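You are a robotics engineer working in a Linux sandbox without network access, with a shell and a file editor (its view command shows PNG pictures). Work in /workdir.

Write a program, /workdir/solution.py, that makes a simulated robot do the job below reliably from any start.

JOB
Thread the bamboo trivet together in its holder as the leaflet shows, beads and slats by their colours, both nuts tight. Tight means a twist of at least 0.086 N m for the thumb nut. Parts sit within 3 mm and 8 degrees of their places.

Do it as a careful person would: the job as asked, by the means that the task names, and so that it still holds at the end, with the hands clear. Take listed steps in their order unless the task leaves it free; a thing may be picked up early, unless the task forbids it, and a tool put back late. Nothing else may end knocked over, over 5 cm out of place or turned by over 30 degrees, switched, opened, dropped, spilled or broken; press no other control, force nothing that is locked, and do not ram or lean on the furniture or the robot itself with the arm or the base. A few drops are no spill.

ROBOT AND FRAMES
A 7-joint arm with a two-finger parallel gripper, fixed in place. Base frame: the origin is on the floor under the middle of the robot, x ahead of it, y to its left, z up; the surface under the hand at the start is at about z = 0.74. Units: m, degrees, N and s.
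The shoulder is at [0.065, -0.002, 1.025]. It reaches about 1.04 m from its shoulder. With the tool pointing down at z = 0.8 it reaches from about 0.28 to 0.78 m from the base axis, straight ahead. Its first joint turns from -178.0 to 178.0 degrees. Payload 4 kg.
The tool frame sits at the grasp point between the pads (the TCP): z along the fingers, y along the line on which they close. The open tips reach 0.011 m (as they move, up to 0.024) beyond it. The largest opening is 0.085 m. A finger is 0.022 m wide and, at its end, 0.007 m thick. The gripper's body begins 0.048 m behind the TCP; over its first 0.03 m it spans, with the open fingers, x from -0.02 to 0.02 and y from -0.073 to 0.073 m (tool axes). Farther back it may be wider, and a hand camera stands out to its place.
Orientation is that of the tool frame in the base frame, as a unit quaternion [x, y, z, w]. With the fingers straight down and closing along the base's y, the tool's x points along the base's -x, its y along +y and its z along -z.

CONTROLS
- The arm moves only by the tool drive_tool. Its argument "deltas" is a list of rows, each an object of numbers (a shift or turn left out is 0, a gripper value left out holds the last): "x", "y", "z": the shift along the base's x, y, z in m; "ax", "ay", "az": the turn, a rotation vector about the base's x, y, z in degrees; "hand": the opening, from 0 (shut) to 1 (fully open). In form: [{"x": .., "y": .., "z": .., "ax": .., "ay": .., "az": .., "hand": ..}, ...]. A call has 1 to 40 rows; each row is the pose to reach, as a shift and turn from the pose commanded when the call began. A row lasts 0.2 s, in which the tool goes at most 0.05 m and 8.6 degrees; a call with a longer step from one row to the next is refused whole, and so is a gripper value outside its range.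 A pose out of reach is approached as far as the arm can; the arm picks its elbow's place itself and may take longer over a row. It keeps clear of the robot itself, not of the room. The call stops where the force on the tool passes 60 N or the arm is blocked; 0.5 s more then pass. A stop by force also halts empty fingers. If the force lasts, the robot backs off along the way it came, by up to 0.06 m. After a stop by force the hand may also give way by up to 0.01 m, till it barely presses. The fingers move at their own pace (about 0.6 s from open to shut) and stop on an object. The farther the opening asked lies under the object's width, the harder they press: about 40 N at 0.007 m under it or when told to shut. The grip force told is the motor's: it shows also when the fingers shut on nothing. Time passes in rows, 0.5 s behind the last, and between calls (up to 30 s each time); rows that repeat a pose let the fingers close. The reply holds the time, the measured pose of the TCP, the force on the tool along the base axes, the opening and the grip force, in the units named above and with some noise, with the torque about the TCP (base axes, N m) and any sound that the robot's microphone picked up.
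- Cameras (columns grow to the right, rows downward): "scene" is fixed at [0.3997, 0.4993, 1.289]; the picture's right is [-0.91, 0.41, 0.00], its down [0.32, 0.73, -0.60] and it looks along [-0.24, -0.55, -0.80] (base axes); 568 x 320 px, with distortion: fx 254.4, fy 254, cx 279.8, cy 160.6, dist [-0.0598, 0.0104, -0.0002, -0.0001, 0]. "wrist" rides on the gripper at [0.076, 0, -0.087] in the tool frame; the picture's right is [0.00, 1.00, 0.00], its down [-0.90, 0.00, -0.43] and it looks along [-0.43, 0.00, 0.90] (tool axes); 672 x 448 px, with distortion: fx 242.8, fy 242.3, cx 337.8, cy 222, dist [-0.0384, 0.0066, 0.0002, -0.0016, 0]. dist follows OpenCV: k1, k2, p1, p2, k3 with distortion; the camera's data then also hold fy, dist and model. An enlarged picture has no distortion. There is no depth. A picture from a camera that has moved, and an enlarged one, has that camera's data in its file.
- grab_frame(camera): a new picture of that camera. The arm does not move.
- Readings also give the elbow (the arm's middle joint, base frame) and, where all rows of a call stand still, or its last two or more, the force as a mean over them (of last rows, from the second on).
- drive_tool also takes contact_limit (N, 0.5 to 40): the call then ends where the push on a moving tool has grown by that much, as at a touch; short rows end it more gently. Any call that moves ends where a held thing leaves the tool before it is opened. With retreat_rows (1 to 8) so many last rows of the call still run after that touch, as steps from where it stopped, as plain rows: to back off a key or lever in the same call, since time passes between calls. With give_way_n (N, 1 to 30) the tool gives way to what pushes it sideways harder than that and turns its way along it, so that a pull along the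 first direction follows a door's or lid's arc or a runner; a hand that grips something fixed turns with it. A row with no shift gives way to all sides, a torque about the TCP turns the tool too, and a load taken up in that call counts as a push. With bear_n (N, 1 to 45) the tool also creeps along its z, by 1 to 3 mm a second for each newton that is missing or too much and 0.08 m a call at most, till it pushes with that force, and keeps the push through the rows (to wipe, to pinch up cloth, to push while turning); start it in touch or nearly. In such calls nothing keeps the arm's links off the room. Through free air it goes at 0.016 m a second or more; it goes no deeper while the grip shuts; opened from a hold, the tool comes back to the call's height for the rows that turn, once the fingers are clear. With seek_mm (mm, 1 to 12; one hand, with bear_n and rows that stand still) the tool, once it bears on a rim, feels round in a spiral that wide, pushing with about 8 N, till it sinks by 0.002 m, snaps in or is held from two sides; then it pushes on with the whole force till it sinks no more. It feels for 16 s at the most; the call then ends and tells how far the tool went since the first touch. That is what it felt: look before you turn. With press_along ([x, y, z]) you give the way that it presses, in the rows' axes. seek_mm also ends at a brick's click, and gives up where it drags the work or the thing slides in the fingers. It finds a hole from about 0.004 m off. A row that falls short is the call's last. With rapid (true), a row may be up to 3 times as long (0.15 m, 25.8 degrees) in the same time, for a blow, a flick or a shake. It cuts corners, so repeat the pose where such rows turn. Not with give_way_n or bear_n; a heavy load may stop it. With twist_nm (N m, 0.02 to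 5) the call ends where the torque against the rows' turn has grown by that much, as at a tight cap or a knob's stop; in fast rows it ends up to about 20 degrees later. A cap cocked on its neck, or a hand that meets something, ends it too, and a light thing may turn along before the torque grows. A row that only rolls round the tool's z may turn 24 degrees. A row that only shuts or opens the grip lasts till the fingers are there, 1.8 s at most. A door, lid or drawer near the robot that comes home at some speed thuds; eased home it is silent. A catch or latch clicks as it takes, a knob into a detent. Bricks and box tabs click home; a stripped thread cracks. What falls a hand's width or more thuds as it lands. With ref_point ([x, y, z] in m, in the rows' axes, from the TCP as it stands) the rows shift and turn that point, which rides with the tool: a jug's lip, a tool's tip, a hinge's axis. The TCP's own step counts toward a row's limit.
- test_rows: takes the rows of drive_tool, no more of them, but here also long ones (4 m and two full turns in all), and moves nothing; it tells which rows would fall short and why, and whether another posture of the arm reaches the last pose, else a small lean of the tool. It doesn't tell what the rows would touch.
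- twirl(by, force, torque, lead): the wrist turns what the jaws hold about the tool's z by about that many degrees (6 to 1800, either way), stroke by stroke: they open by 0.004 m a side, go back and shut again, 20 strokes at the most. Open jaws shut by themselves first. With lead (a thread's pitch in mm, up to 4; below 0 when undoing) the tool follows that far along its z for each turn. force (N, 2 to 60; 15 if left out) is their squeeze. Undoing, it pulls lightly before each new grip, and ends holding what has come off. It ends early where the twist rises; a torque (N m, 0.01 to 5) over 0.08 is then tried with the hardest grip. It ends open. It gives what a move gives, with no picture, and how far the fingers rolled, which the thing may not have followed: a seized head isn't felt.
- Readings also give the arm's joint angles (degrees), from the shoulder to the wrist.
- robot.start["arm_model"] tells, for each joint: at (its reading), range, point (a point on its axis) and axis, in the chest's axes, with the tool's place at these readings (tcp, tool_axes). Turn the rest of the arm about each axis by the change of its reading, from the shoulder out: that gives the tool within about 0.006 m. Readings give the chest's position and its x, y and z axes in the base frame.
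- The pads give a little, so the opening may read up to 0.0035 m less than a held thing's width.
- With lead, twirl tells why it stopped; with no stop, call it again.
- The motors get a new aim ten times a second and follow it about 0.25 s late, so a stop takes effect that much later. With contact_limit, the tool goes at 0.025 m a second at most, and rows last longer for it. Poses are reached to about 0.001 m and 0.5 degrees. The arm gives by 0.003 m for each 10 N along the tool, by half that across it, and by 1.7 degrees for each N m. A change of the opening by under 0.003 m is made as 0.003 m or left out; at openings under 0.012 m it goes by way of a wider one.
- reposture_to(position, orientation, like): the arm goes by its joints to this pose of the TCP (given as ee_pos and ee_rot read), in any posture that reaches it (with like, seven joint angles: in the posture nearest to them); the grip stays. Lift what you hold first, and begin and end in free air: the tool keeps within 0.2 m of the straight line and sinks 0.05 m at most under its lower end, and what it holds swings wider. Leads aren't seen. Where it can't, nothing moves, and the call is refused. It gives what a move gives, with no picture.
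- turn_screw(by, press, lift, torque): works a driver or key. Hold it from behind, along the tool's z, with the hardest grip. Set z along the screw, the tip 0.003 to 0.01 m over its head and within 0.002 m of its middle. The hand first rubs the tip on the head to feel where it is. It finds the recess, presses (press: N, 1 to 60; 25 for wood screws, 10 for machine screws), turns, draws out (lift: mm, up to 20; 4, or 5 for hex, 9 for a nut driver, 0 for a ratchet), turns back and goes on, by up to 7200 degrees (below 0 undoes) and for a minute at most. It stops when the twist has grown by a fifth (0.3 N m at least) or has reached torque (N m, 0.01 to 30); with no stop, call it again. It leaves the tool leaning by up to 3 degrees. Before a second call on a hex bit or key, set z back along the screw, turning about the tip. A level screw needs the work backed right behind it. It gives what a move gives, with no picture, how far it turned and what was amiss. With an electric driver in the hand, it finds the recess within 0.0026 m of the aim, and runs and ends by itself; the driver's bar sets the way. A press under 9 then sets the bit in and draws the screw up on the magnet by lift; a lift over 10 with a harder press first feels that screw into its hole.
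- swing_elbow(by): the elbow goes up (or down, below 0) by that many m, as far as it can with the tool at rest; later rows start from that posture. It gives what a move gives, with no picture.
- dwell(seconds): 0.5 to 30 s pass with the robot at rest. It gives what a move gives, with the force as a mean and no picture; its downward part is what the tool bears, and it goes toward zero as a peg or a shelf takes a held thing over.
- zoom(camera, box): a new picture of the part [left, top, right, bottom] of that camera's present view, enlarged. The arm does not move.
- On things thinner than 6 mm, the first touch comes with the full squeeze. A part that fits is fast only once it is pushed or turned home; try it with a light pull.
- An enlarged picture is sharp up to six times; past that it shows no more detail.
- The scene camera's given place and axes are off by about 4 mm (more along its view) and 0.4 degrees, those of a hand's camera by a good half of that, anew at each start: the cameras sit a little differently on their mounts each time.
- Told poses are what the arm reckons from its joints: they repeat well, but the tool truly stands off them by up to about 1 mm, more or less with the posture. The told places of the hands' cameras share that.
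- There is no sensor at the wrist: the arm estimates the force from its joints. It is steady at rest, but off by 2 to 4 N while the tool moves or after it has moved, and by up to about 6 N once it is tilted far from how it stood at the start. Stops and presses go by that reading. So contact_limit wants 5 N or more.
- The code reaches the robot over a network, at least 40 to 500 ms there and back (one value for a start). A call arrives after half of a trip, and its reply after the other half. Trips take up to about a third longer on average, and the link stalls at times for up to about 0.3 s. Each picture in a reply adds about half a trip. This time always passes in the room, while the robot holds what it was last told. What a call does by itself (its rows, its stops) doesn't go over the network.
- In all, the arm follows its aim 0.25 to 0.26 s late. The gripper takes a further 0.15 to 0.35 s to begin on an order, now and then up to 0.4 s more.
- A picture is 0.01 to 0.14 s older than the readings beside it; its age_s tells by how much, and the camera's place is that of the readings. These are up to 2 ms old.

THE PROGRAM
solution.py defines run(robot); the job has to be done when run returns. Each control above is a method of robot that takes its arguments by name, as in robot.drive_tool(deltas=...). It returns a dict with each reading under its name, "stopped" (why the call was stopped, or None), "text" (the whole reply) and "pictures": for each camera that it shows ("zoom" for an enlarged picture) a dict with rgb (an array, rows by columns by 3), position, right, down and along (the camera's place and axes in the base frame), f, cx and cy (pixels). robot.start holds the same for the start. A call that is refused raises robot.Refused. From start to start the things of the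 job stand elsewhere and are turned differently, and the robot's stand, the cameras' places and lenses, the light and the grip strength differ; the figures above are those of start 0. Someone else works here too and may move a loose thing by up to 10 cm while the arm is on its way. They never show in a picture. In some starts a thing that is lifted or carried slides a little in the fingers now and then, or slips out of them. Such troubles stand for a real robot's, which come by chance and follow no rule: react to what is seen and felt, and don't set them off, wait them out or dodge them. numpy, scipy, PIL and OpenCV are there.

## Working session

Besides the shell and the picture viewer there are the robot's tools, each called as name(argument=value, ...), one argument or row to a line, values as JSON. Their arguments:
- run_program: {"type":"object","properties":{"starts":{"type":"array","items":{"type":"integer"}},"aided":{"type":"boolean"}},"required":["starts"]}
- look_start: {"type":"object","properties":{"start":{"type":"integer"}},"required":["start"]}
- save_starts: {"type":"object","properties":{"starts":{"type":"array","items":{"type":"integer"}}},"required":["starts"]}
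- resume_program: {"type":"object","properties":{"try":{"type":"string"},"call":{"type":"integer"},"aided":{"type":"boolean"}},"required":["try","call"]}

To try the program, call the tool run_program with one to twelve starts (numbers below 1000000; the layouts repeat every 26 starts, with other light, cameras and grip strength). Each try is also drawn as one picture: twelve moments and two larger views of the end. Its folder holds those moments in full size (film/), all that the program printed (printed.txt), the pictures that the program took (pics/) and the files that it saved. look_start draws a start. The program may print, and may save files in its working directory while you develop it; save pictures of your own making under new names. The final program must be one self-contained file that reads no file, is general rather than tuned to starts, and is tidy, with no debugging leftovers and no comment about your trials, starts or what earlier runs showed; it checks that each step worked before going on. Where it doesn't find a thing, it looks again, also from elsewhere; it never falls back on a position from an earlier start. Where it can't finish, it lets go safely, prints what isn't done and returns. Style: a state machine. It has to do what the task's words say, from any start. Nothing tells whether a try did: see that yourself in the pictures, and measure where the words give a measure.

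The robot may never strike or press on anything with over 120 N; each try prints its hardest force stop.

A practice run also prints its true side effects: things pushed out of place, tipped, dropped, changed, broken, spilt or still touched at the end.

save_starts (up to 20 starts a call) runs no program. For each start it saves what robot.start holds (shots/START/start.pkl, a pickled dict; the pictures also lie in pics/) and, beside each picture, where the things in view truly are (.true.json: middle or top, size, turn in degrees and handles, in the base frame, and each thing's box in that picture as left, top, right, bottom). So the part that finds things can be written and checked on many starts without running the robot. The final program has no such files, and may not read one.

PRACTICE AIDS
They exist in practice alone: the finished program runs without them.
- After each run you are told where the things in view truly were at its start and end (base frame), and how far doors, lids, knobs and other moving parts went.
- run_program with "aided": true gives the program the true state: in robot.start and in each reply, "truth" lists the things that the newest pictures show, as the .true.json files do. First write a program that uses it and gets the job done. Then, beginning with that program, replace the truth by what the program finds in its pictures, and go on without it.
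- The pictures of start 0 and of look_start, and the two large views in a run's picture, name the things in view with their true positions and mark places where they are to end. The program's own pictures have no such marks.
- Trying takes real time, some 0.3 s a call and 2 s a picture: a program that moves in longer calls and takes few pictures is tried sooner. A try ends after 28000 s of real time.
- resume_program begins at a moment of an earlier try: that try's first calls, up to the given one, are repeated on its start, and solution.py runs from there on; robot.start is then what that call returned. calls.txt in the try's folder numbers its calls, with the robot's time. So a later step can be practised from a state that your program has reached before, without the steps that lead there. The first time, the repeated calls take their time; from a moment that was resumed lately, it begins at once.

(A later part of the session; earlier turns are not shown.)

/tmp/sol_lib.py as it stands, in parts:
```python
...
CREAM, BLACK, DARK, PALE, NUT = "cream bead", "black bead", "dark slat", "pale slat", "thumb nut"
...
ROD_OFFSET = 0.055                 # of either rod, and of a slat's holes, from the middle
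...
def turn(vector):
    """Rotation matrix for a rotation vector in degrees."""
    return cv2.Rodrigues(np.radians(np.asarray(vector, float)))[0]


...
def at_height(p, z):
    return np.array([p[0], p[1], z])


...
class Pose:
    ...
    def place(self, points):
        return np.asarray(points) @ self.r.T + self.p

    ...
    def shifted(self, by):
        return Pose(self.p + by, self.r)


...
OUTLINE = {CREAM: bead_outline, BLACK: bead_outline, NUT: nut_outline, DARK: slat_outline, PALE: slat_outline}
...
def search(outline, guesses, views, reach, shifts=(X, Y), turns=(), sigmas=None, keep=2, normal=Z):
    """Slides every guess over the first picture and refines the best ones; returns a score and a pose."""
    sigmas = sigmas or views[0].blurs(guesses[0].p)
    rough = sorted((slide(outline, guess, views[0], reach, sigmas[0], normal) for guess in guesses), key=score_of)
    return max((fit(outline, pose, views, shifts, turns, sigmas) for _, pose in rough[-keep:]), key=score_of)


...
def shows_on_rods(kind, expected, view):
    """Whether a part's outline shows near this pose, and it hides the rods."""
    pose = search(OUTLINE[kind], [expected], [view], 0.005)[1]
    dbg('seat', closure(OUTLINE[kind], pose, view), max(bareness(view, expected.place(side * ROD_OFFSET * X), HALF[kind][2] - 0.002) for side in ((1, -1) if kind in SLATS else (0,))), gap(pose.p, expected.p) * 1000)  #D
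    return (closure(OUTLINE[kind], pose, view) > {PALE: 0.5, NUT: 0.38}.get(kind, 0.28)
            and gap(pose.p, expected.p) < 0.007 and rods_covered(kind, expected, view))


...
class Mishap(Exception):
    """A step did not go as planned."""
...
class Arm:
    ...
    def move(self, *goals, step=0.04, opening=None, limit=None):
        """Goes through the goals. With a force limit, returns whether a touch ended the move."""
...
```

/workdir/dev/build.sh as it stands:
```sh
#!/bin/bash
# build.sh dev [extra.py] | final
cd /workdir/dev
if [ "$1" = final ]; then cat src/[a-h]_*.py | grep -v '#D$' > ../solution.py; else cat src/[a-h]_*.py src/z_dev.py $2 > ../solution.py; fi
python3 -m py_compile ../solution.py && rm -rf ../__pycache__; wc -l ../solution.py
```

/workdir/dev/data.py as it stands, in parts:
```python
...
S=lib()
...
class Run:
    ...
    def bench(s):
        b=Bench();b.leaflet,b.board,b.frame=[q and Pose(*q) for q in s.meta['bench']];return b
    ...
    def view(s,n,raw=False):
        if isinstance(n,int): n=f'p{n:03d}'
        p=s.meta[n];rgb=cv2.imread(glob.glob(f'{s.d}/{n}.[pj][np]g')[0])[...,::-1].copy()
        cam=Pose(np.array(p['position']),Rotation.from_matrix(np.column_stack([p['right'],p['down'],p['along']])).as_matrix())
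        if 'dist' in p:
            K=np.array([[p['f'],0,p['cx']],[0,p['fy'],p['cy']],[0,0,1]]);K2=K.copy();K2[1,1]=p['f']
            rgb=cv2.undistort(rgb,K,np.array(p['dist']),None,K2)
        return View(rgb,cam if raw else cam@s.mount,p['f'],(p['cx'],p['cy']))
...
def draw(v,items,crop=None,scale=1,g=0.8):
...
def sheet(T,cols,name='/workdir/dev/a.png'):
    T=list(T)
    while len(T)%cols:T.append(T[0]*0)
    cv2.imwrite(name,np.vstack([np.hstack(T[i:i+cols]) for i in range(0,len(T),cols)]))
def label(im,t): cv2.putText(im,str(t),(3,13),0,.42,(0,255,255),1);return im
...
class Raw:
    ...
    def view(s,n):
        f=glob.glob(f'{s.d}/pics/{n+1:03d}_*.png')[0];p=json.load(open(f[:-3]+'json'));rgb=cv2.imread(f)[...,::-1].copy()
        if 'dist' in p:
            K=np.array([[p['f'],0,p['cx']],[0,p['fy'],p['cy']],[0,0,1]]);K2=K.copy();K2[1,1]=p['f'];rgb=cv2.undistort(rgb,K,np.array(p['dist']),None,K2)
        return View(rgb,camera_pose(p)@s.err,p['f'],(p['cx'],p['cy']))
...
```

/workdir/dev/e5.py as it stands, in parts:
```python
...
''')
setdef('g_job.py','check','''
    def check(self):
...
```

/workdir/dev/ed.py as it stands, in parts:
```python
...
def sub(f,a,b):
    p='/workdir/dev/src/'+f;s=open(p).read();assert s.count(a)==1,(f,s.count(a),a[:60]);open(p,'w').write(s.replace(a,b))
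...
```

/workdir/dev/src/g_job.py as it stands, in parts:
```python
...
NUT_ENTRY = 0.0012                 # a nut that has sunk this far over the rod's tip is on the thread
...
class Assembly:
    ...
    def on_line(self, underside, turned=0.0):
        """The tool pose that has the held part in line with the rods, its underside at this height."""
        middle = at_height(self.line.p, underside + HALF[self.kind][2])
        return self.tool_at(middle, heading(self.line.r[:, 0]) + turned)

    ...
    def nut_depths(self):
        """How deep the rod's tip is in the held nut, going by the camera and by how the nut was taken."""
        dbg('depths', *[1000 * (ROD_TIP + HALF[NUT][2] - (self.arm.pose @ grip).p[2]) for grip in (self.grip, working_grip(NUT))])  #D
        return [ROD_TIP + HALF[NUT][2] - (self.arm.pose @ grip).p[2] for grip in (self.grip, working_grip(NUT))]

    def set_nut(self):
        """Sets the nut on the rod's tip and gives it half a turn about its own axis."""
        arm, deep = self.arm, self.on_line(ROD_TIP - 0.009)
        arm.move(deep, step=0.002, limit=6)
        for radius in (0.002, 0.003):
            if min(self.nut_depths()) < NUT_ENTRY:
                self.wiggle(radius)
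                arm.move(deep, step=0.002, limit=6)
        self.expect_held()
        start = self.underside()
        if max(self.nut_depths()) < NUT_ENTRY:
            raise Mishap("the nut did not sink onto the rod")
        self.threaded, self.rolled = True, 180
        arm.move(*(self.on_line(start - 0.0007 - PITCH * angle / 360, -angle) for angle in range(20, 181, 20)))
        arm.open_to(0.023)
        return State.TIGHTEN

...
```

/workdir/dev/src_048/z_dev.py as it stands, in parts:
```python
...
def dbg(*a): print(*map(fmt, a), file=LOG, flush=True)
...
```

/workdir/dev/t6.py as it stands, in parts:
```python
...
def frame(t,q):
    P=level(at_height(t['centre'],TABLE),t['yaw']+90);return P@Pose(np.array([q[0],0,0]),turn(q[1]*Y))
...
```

```bash
cd /workdir/dev && python3 - <<'EOF'
from ed import *
sub('g_job.py','if max(self.nut_depths()) < NUT_ENTRY:','if not any(NUT_ENTRY < depth < 0.0055 for depth in self.nut_depths()):')
EOF
cat > t45.py <<'EOF'
from data import *
import re
S.dbg=lambda *a:print('   ',*[f'{x:.2f}' if isinstance(x,float) else x for x in a],end=' ')
T=[]
for d in sorted(glob.glob('/workdir/runs/050_*')):
    r=Run(d);L=open(d+'/log.txt').read().split('\n');i=next(i for i,l in enumerate(L) if 'not felt' in l)
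    fr=[l for l in L if l.startswith('frame')][0];b=r.bench()
    ns=[]
    for a,c in zip(L[i:],L[i+1:]):
        if a.startswith(('STATE SURVEY','STATE TIGHTEN')):break
        if c.startswith('seat'): ns.append(int(re.search(r'#(\d+)',a)[1]))
    for n in ns:
        v=r.view(n);f=[t for t in r.meta[f'p{n:03d}']['truth'] if t['name']=='trivet frame'][0]['centre']
        seat=Pose(at_height(b.frame.place(-ROD_OFFSET*X),.9085+.0044),b.frame.r)
        print(r.n,n,seat.p*1000,end='');print(shows_on_rods(NUT,seat,v))
        T.append(label(draw(v,[(OUTLINE[NUT],seat)],(300,300)),(r.n,n)))
sheet(T,4)
EOF
python3 t45.py
```

```text
10402 430 [ 538.76 -380.34  912.9 ]    seat 0.63 0.13 3.01 True
10402 432 [ 538.76 -380.34  912.9 ]    seat 0.59 0.10 1.06 True
10402 434 [ 538.76 -380.34  912.9 ]    seat 0.59 0.08 3.36 True
10407 345 [ 639.67 -278.35  912.9 ]    seat 0.58 0.10 1.95 True
10407 347 [ 639.67 -278.35  912.9 ]    seat 0.68 0.05 2.64 True
10412 406 [ 539.16 -278.38  912.9 ]    seat 0.61 0.05 1.71 True
10424 397 [ 588.1  -278.59  912.9 ]    seat 0.67 0.02 2.90 True
10424 399 [ 588.1  -278.59  912.9 ]    seat 0.59 0.12 1.96 True
10424 401 [ 588.1  -278.59  912.9 ]    seat 0.57 0.03 2.31 True
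```

View /workdir/dev/a.png

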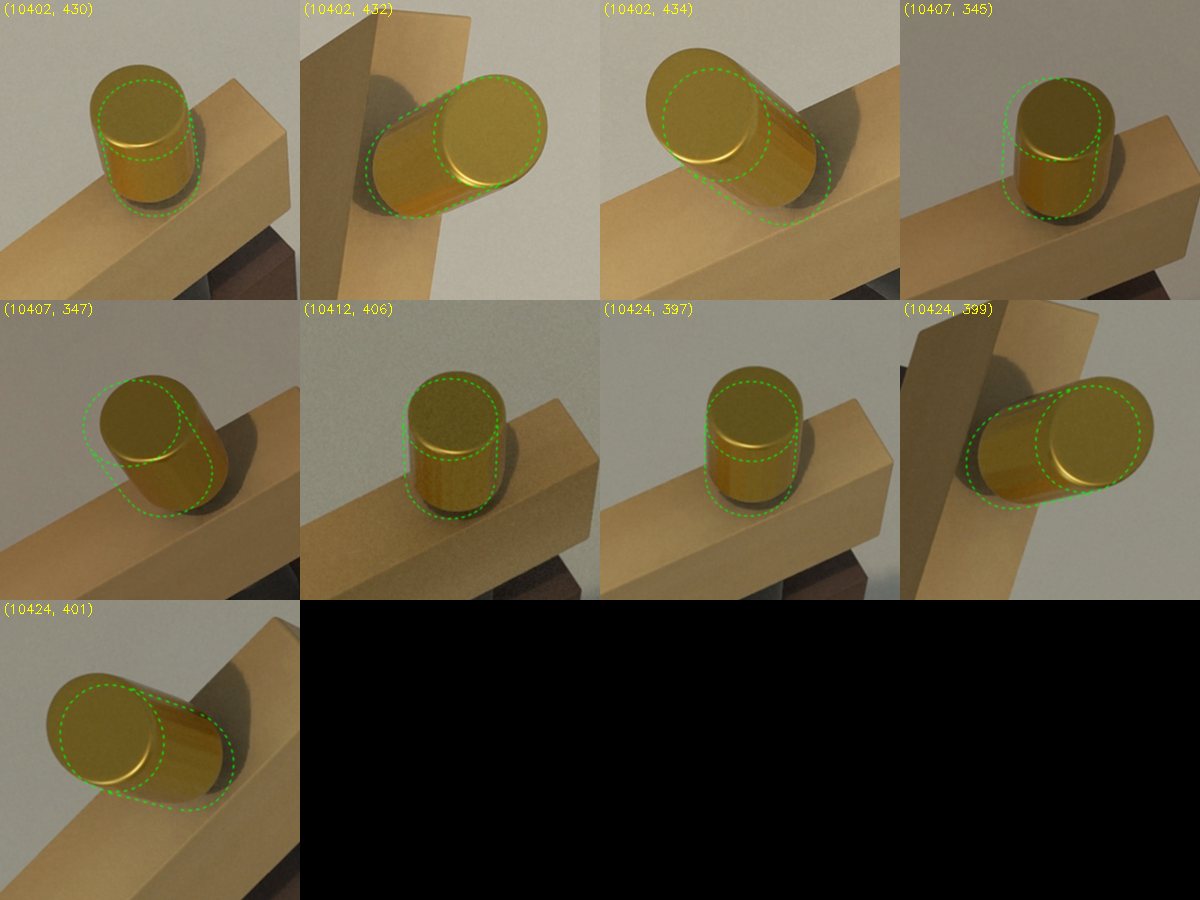

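```bash
cd /workdir/dev && cat > s8.py <<'EOF'
LIMIT = 3600
def SETUP(job):
    """practice only: the first nut is left just started, the second is aimed off the rod once"""
    spy = job.robot
    rng = np.random.default_rng(int(spy.start['pictures']['wrist']['rgb'].sum()))
    done = set(); set_nut = job.set_nut
    def f():
        n = len(job.todo); first = n not in done; done.add(n)
        if n == 1 and first:
            off = rng.uniform(.003, .0055) * turn(rng.uniform(0, 360) * Z) @ X
            job.line = job.line.shifted(off); dbg('OFFSET', off * 1000)
            job.arm.move(job.on_line(job.line.p[2] + .003))
        state = set_nut()
        if n == 2 and first: raise Mishap('staged stop with the nut started')
        return state
    job.set_nut = f
EOF
./build.sh dev s8.py
```

```text
1743 ../solution.py
```

run_program(
  starts=[10424,10402,10407,10412],
  aided=true,
)

```text
start 10424: the program ran to its end; ended at 1337 s after 500 calls; force stops 0; side effects: none; picture: runs/051_start10424/film.png
truly, at the start (base frame, m): cream bead middle [0.644, 0.295, 0.747], turned 8.0 degrees; cream bead middle [0.738, -0.003, 0.747], turned 173.0 degrees; dark slat middle [0.508, -0.363, 0.75], turned -92.0 degrees; black bead middle [0.732, 0.205, 0.747], turned -35.0 degrees; black bead middle [0.583, 0.063, 0.755], turned 27.0 degrees; pale slat middle [0.513, -0.54, 0.75], turned 110.0 degrees; cream bead middle [0.704, 0.264, 0.747], turned 124.0 degrees; cream bead middle [0.606, 0.082, 0.755], turned 142.0 degrees; dark slat middle [0.638, -0.424, 0.75], turned -95.0 degrees; black bead middle [0.52, 0.087, 0.755], turned 27.0 degrees; black bead middle [0.523, 0.051, 0.755], turned 25.0 degrees; pale slat middle [0.731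, -0.441, 0.75], turned 95.0 degrees; thumb nut middle [0.467, 0.049, 0.754], turned 84.0 degrees; thumb nut middle [0.499, -0.005, 0.754], turned 16.0 degrees; trivet frame middle [0.59, -0.225, 0.827], turned -90.0 degrees; bead board middle [0.571, 0.085, 0.747], turned -63.0 degrees
truly, at the end (base frame, m): cream bead middle [0.59, -0.171, 0.841], turned -19.0 degrees; cream bead middle [0.59, -0.171, 0.773], turned 155.0 degrees; dark slat middle [0.59, -0.226, 0.79], turned -90.0 degrees; black bead middle [0.59, -0.171, 0.875], turned -53.0 degrees; black bead middle [0.59, -0.28, 0.875], turned 23.0 degrees; pale slat middle [0.59, -0.226, 0.824], turned 90.0 degrees; cream bead middle [0.59, -0.28, 0.841], turned 102.0 degrees; cream bead middle [0.589, -0.281, 0.773], turned 133.0 degrees; dark slat middle [0.589, -0.225, 0.858], turned -90.0 degrees; black bead middle [0.59, -0.171, 0.807], turned 36.0 degrees; black bead middle [0.59, -0.28, 0.807], turned 29.0 degrees; pale slat middle [0.59, -0.226, 0.892], turned 89.0 degrees; thumb nut middle [0.59, -0.17, 0.908], turned 70.0 degrees; thumb nut middle [0.59, -0.28, 0.908], turned -40.0 degrees; trivet frame middle [0.59, -0.225, 0.827], turned -90.0 degrees; bead board middle [0.571, 0.085, 0.747], turned -63.0 degrees
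park: stopped in row 14: the held thing left the tool; the commanded pose is now the measured one
set_nut: staged stop with the nut started
set_nut: the nut did not sink onto the rod
The trivet is threaded and both nuts are tight.

start 10402: the program ran to its end; ended at 1254 s after 452 calls; force stops 0; side effects: none; picture: runs/051_start10402/film.png
truly, at the start (base frame, m): cream bead middle [0.684, 0.051, 0.755], turned 118.0 degrees; cream bead middle [0.679, -0.184, 0.747], turned -22.0 degrees; dark slat middle [0.521, -0.504, 0.75], turned 104.0 degrees; black bead middle [0.628, 0.147, 0.747], turned -93.0 degrees; black bead middle [0.586, 0.017, 0.755], turned 16.0 degrees; pale slat middle [0.434, -0.487, 0.75], turned -97.0 degrees; cream bead middle [0.635, 0.08, 0.755], turned 0.0 degrees; cream bead middle [0.756, -0.104, 0.747], turned -32.0 degrees; dark slat middle [0.618, -0.574, 0.75], turned -88.0 degrees; black bead middle [0.523, 0.09, 0.755], turned 33.0 degrees; black bead middle [0.542, 0.006, 0.755], turned 54.0 degrees; pale slat middle [0.745, -0.39, 0.75], turned 97.0 degrees; thumb nut middle [0.385, -0.004, 0.746], turned 41.0 degrees; thumb nut middle [0.56, -0.094, 0.746], turned -98.0 degrees; trivet frame middle [0.54, -0.325, 0.827], turned -90.0 degrees; bead board middle [0.59, 0.055, 0.747], turned -90.0 degrees
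truly, at the end (base frame, m): cream bead middle [0.54, -0.271, 0.773], turned 96.0 degrees; cream bead middle [0.54, -0.38, 0.841], turned -6.0 degrees; dark slat middle [0.54, -0.325, 0.79], turned 90.0 degrees; black bead middle [0.54, -0.271, 0.807], turned -109.0 degrees; black bead middle [0.54, -0.271, 0.875], turned 19.0 degrees; pale slat middle [0.54, -0.325, 0.824], turned -90.0 degrees; cream bead middle [0.54, -0.38, 0.773], turned -11.0 degrees; cream bead middle [0.54, -0.271, 0.841], turned -23.0 degrees; dark slat middle [0.54, -0.325, 0.858], turned -90.0 degrees; black bead middle [0.54, -0.38, 0.807], turned 41.0 degrees; black bead middle [0.54, -0.38, 0.875], turned 43.0 degrees; pale slat middle [0.54, -0.326, 0.892], turned 90.0 degrees; thumb nut middle [0.54, -0.38, 0.908], turned 27.0 degrees; thumb nut middle [0.54, -0.27, 0.908], turned -89.0 degrees; trivet frame middle [0.54, -0.325, 0.827], turned -90.0 degrees
set_nut: staged stop with the nut started
set_nut: the nut did not sink onto the rod
The trivet is threaded and both nuts are tight.

start 10407: the program ran to its end; ended at 1064 s after 404 calls; force stops 0; side effects: none; picture: runs/051_start10407/film.png
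truly, at the start (base frame, m): cream bead middle [0.737, -0.013, 0.747], turned -89.0 degrees; dark slat middle [0.566, -0.33, 0.75], turned 97.0 degrees; black bead middle [0.649, 0.247, 0.747], turned 51.0 degrees; black bead middle [0.69, 0.13, 0.755], turned 0.0 degrees; pale slat middle [0.491, -0.35, 0.75], turned 111.0 degrees; cream bead middle [0.732, 0.205, 0.755], turned -9.0 degrees; cream bead middle [0.622, 0.052, 0.747], turned 129.0 degrees; dark slat middle [0.658, -0.402, 0.75], turned 59.0 degrees; black bead middle [0.645, 0.18, 0.755], turned 0.0 degrees; black bead middle [0.661, 0.115, 0.755], turned 56.0 degrees; pale slat middle [0.851, -0.214, 0.75], turned -126.0 degrees; thumb nut middle [0.497, 0.19, 0.746], turned 165.0 degrees; thumb nut middle [0.51, 0.095, 0.746], turned 25.0 degrees; bead board middle [0.69, 0.155, 0.747], turned -90.0 degrees; trivet frame middle [0.64, -0.225, 0.827], turned -90.0 degrees
truly, at the end (base frame, m): cream bead middle [0.64, -0.171, 0.773], turned 157.0 degrees; cream bead middle [0.64, -0.281, 0.773], turned -87.0 degrees; dark slat middle [0.64, -0.226, 0.79], turned 90.0 degrees; black bead middle [0.64, -0.281, 0.807], turned 22.0 degrees; black bead middle [0.64, -0.171, 0.875], turned -16.0 degrees; pale slat middle [0.64, -0.226, 0.824], turned 90.0 degrees; cream bead middle [0.64, -0.171, 0.841], turned -34.0 degrees; cream bead middle [0.64, -0.28, 0.841], turned 121.0 degrees; dark slat middle [0.64, -0.226, 0.858], turned 90.0 degrees; black bead middle [0.64, -0.171, 0.807], turned -22.0 degrees; black bead middle [0.64, -0.28, 0.875], turned 45.0 degrees; pale slat middle [0.64, -0.226, 0.892], turned 90.0 degrees; thumb nut middle [0.64, -0.28, 0.908], turned 125.0 degrees; thumb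 nut middle [0.64, -0.17, 0.908], turned 12.0 degrees; trivet frame middle [0.64, -0.225, 0.827], turned -90.0 degrees
set_nut: staged stop with the nut started
set_nut: the nut did not sink onto the rod
The trivet is threaded and both nuts are tight.

start 10412: the program ran to its end; ended at 1437 s after 511 calls; force stops 0; side effects: none; picture: runs/051_start10412/film.png
truly, at the start (base frame, m): cream bead middle [0.7, 0.155, 0.747], turned 160.0 degrees; cream bead middle [0.602, 0.147, 0.755], turned 110.0 degrees; dark slat middle [0.54, -0.46, 0.75], turned -82.0 degrees; black bead middle [0.518, 0.095, 0.747], turned 164.0 degrees; black bead middle [0.494, 0.183, 0.755], turned -23.0 degrees; pale slat middle [0.35, -0.258, 0.75], turned 128.0 degrees; cream bead middle [0.56, 0.189, 0.755], turned 10.0 degrees; dark slat middle [0.489, -0.446, 0.75], turned -82.0 degrees; black bead middle [0.483, 0.272, 0.755], turned 121.0 degrees; black bead middle [0.453, 0.178, 0.755], turned 148.0 degrees; pale slat middle [0.638, -0.399, 0.75], turned 81.0 degrees; thumb nut middle [0.414, 0.313, 0.747], turned 21.0 degrees; thumb nut middle [0.375, 0.192, 0.747], turned 140.0 degrees; trivet frame middle [0.54, -0.225, 0.827], turned -90.0 degrees
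truly, at the end (base frame, m): cream bead middle [0.54, -0.281, 0.773], turned 92.0 degrees; dark slat middle [0.541, -0.226, 0.858], turned -90.0 degrees; black bead middle [0.541, -0.28, 0.807], turned 173.0 degrees; black bead middle [0.54, -0.171, 0.875], turned -26.0 degrees; pale slat middle [0.541, -0.226, 0.892], turned 90.0 degrees; cream bead middle [0.541, -0.28, 0.841], turned -22.0 degrees; cream bead middle [0.54, -0.171, 0.841], turned 17.0 degrees; dark slat middle [0.54, -0.226, 0.79], turned -89.0 degrees; black bead middle [0.54, -0.171, 0.807], turned 42.0 degrees; black bead middle [0.541, -0.28, 0.875], turned 79.0 degrees; pale slat middle [0.54, -0.225, 0.824], turned 90.0 degrees; thumb nut middle [0.54, -0.17, 0.908], turned -91.0 degrees; thumb nut middle [0.54, -0.28, 0.908], turned -144.0 degrees; trivet frame middle [0.54, -0.225, 0.827], turned -90.0 degrees
set_nut: staged stop with the nut started
set_nut: the nut did not sink onto the rod
The trivet is threaded and both nuts are tight.
```

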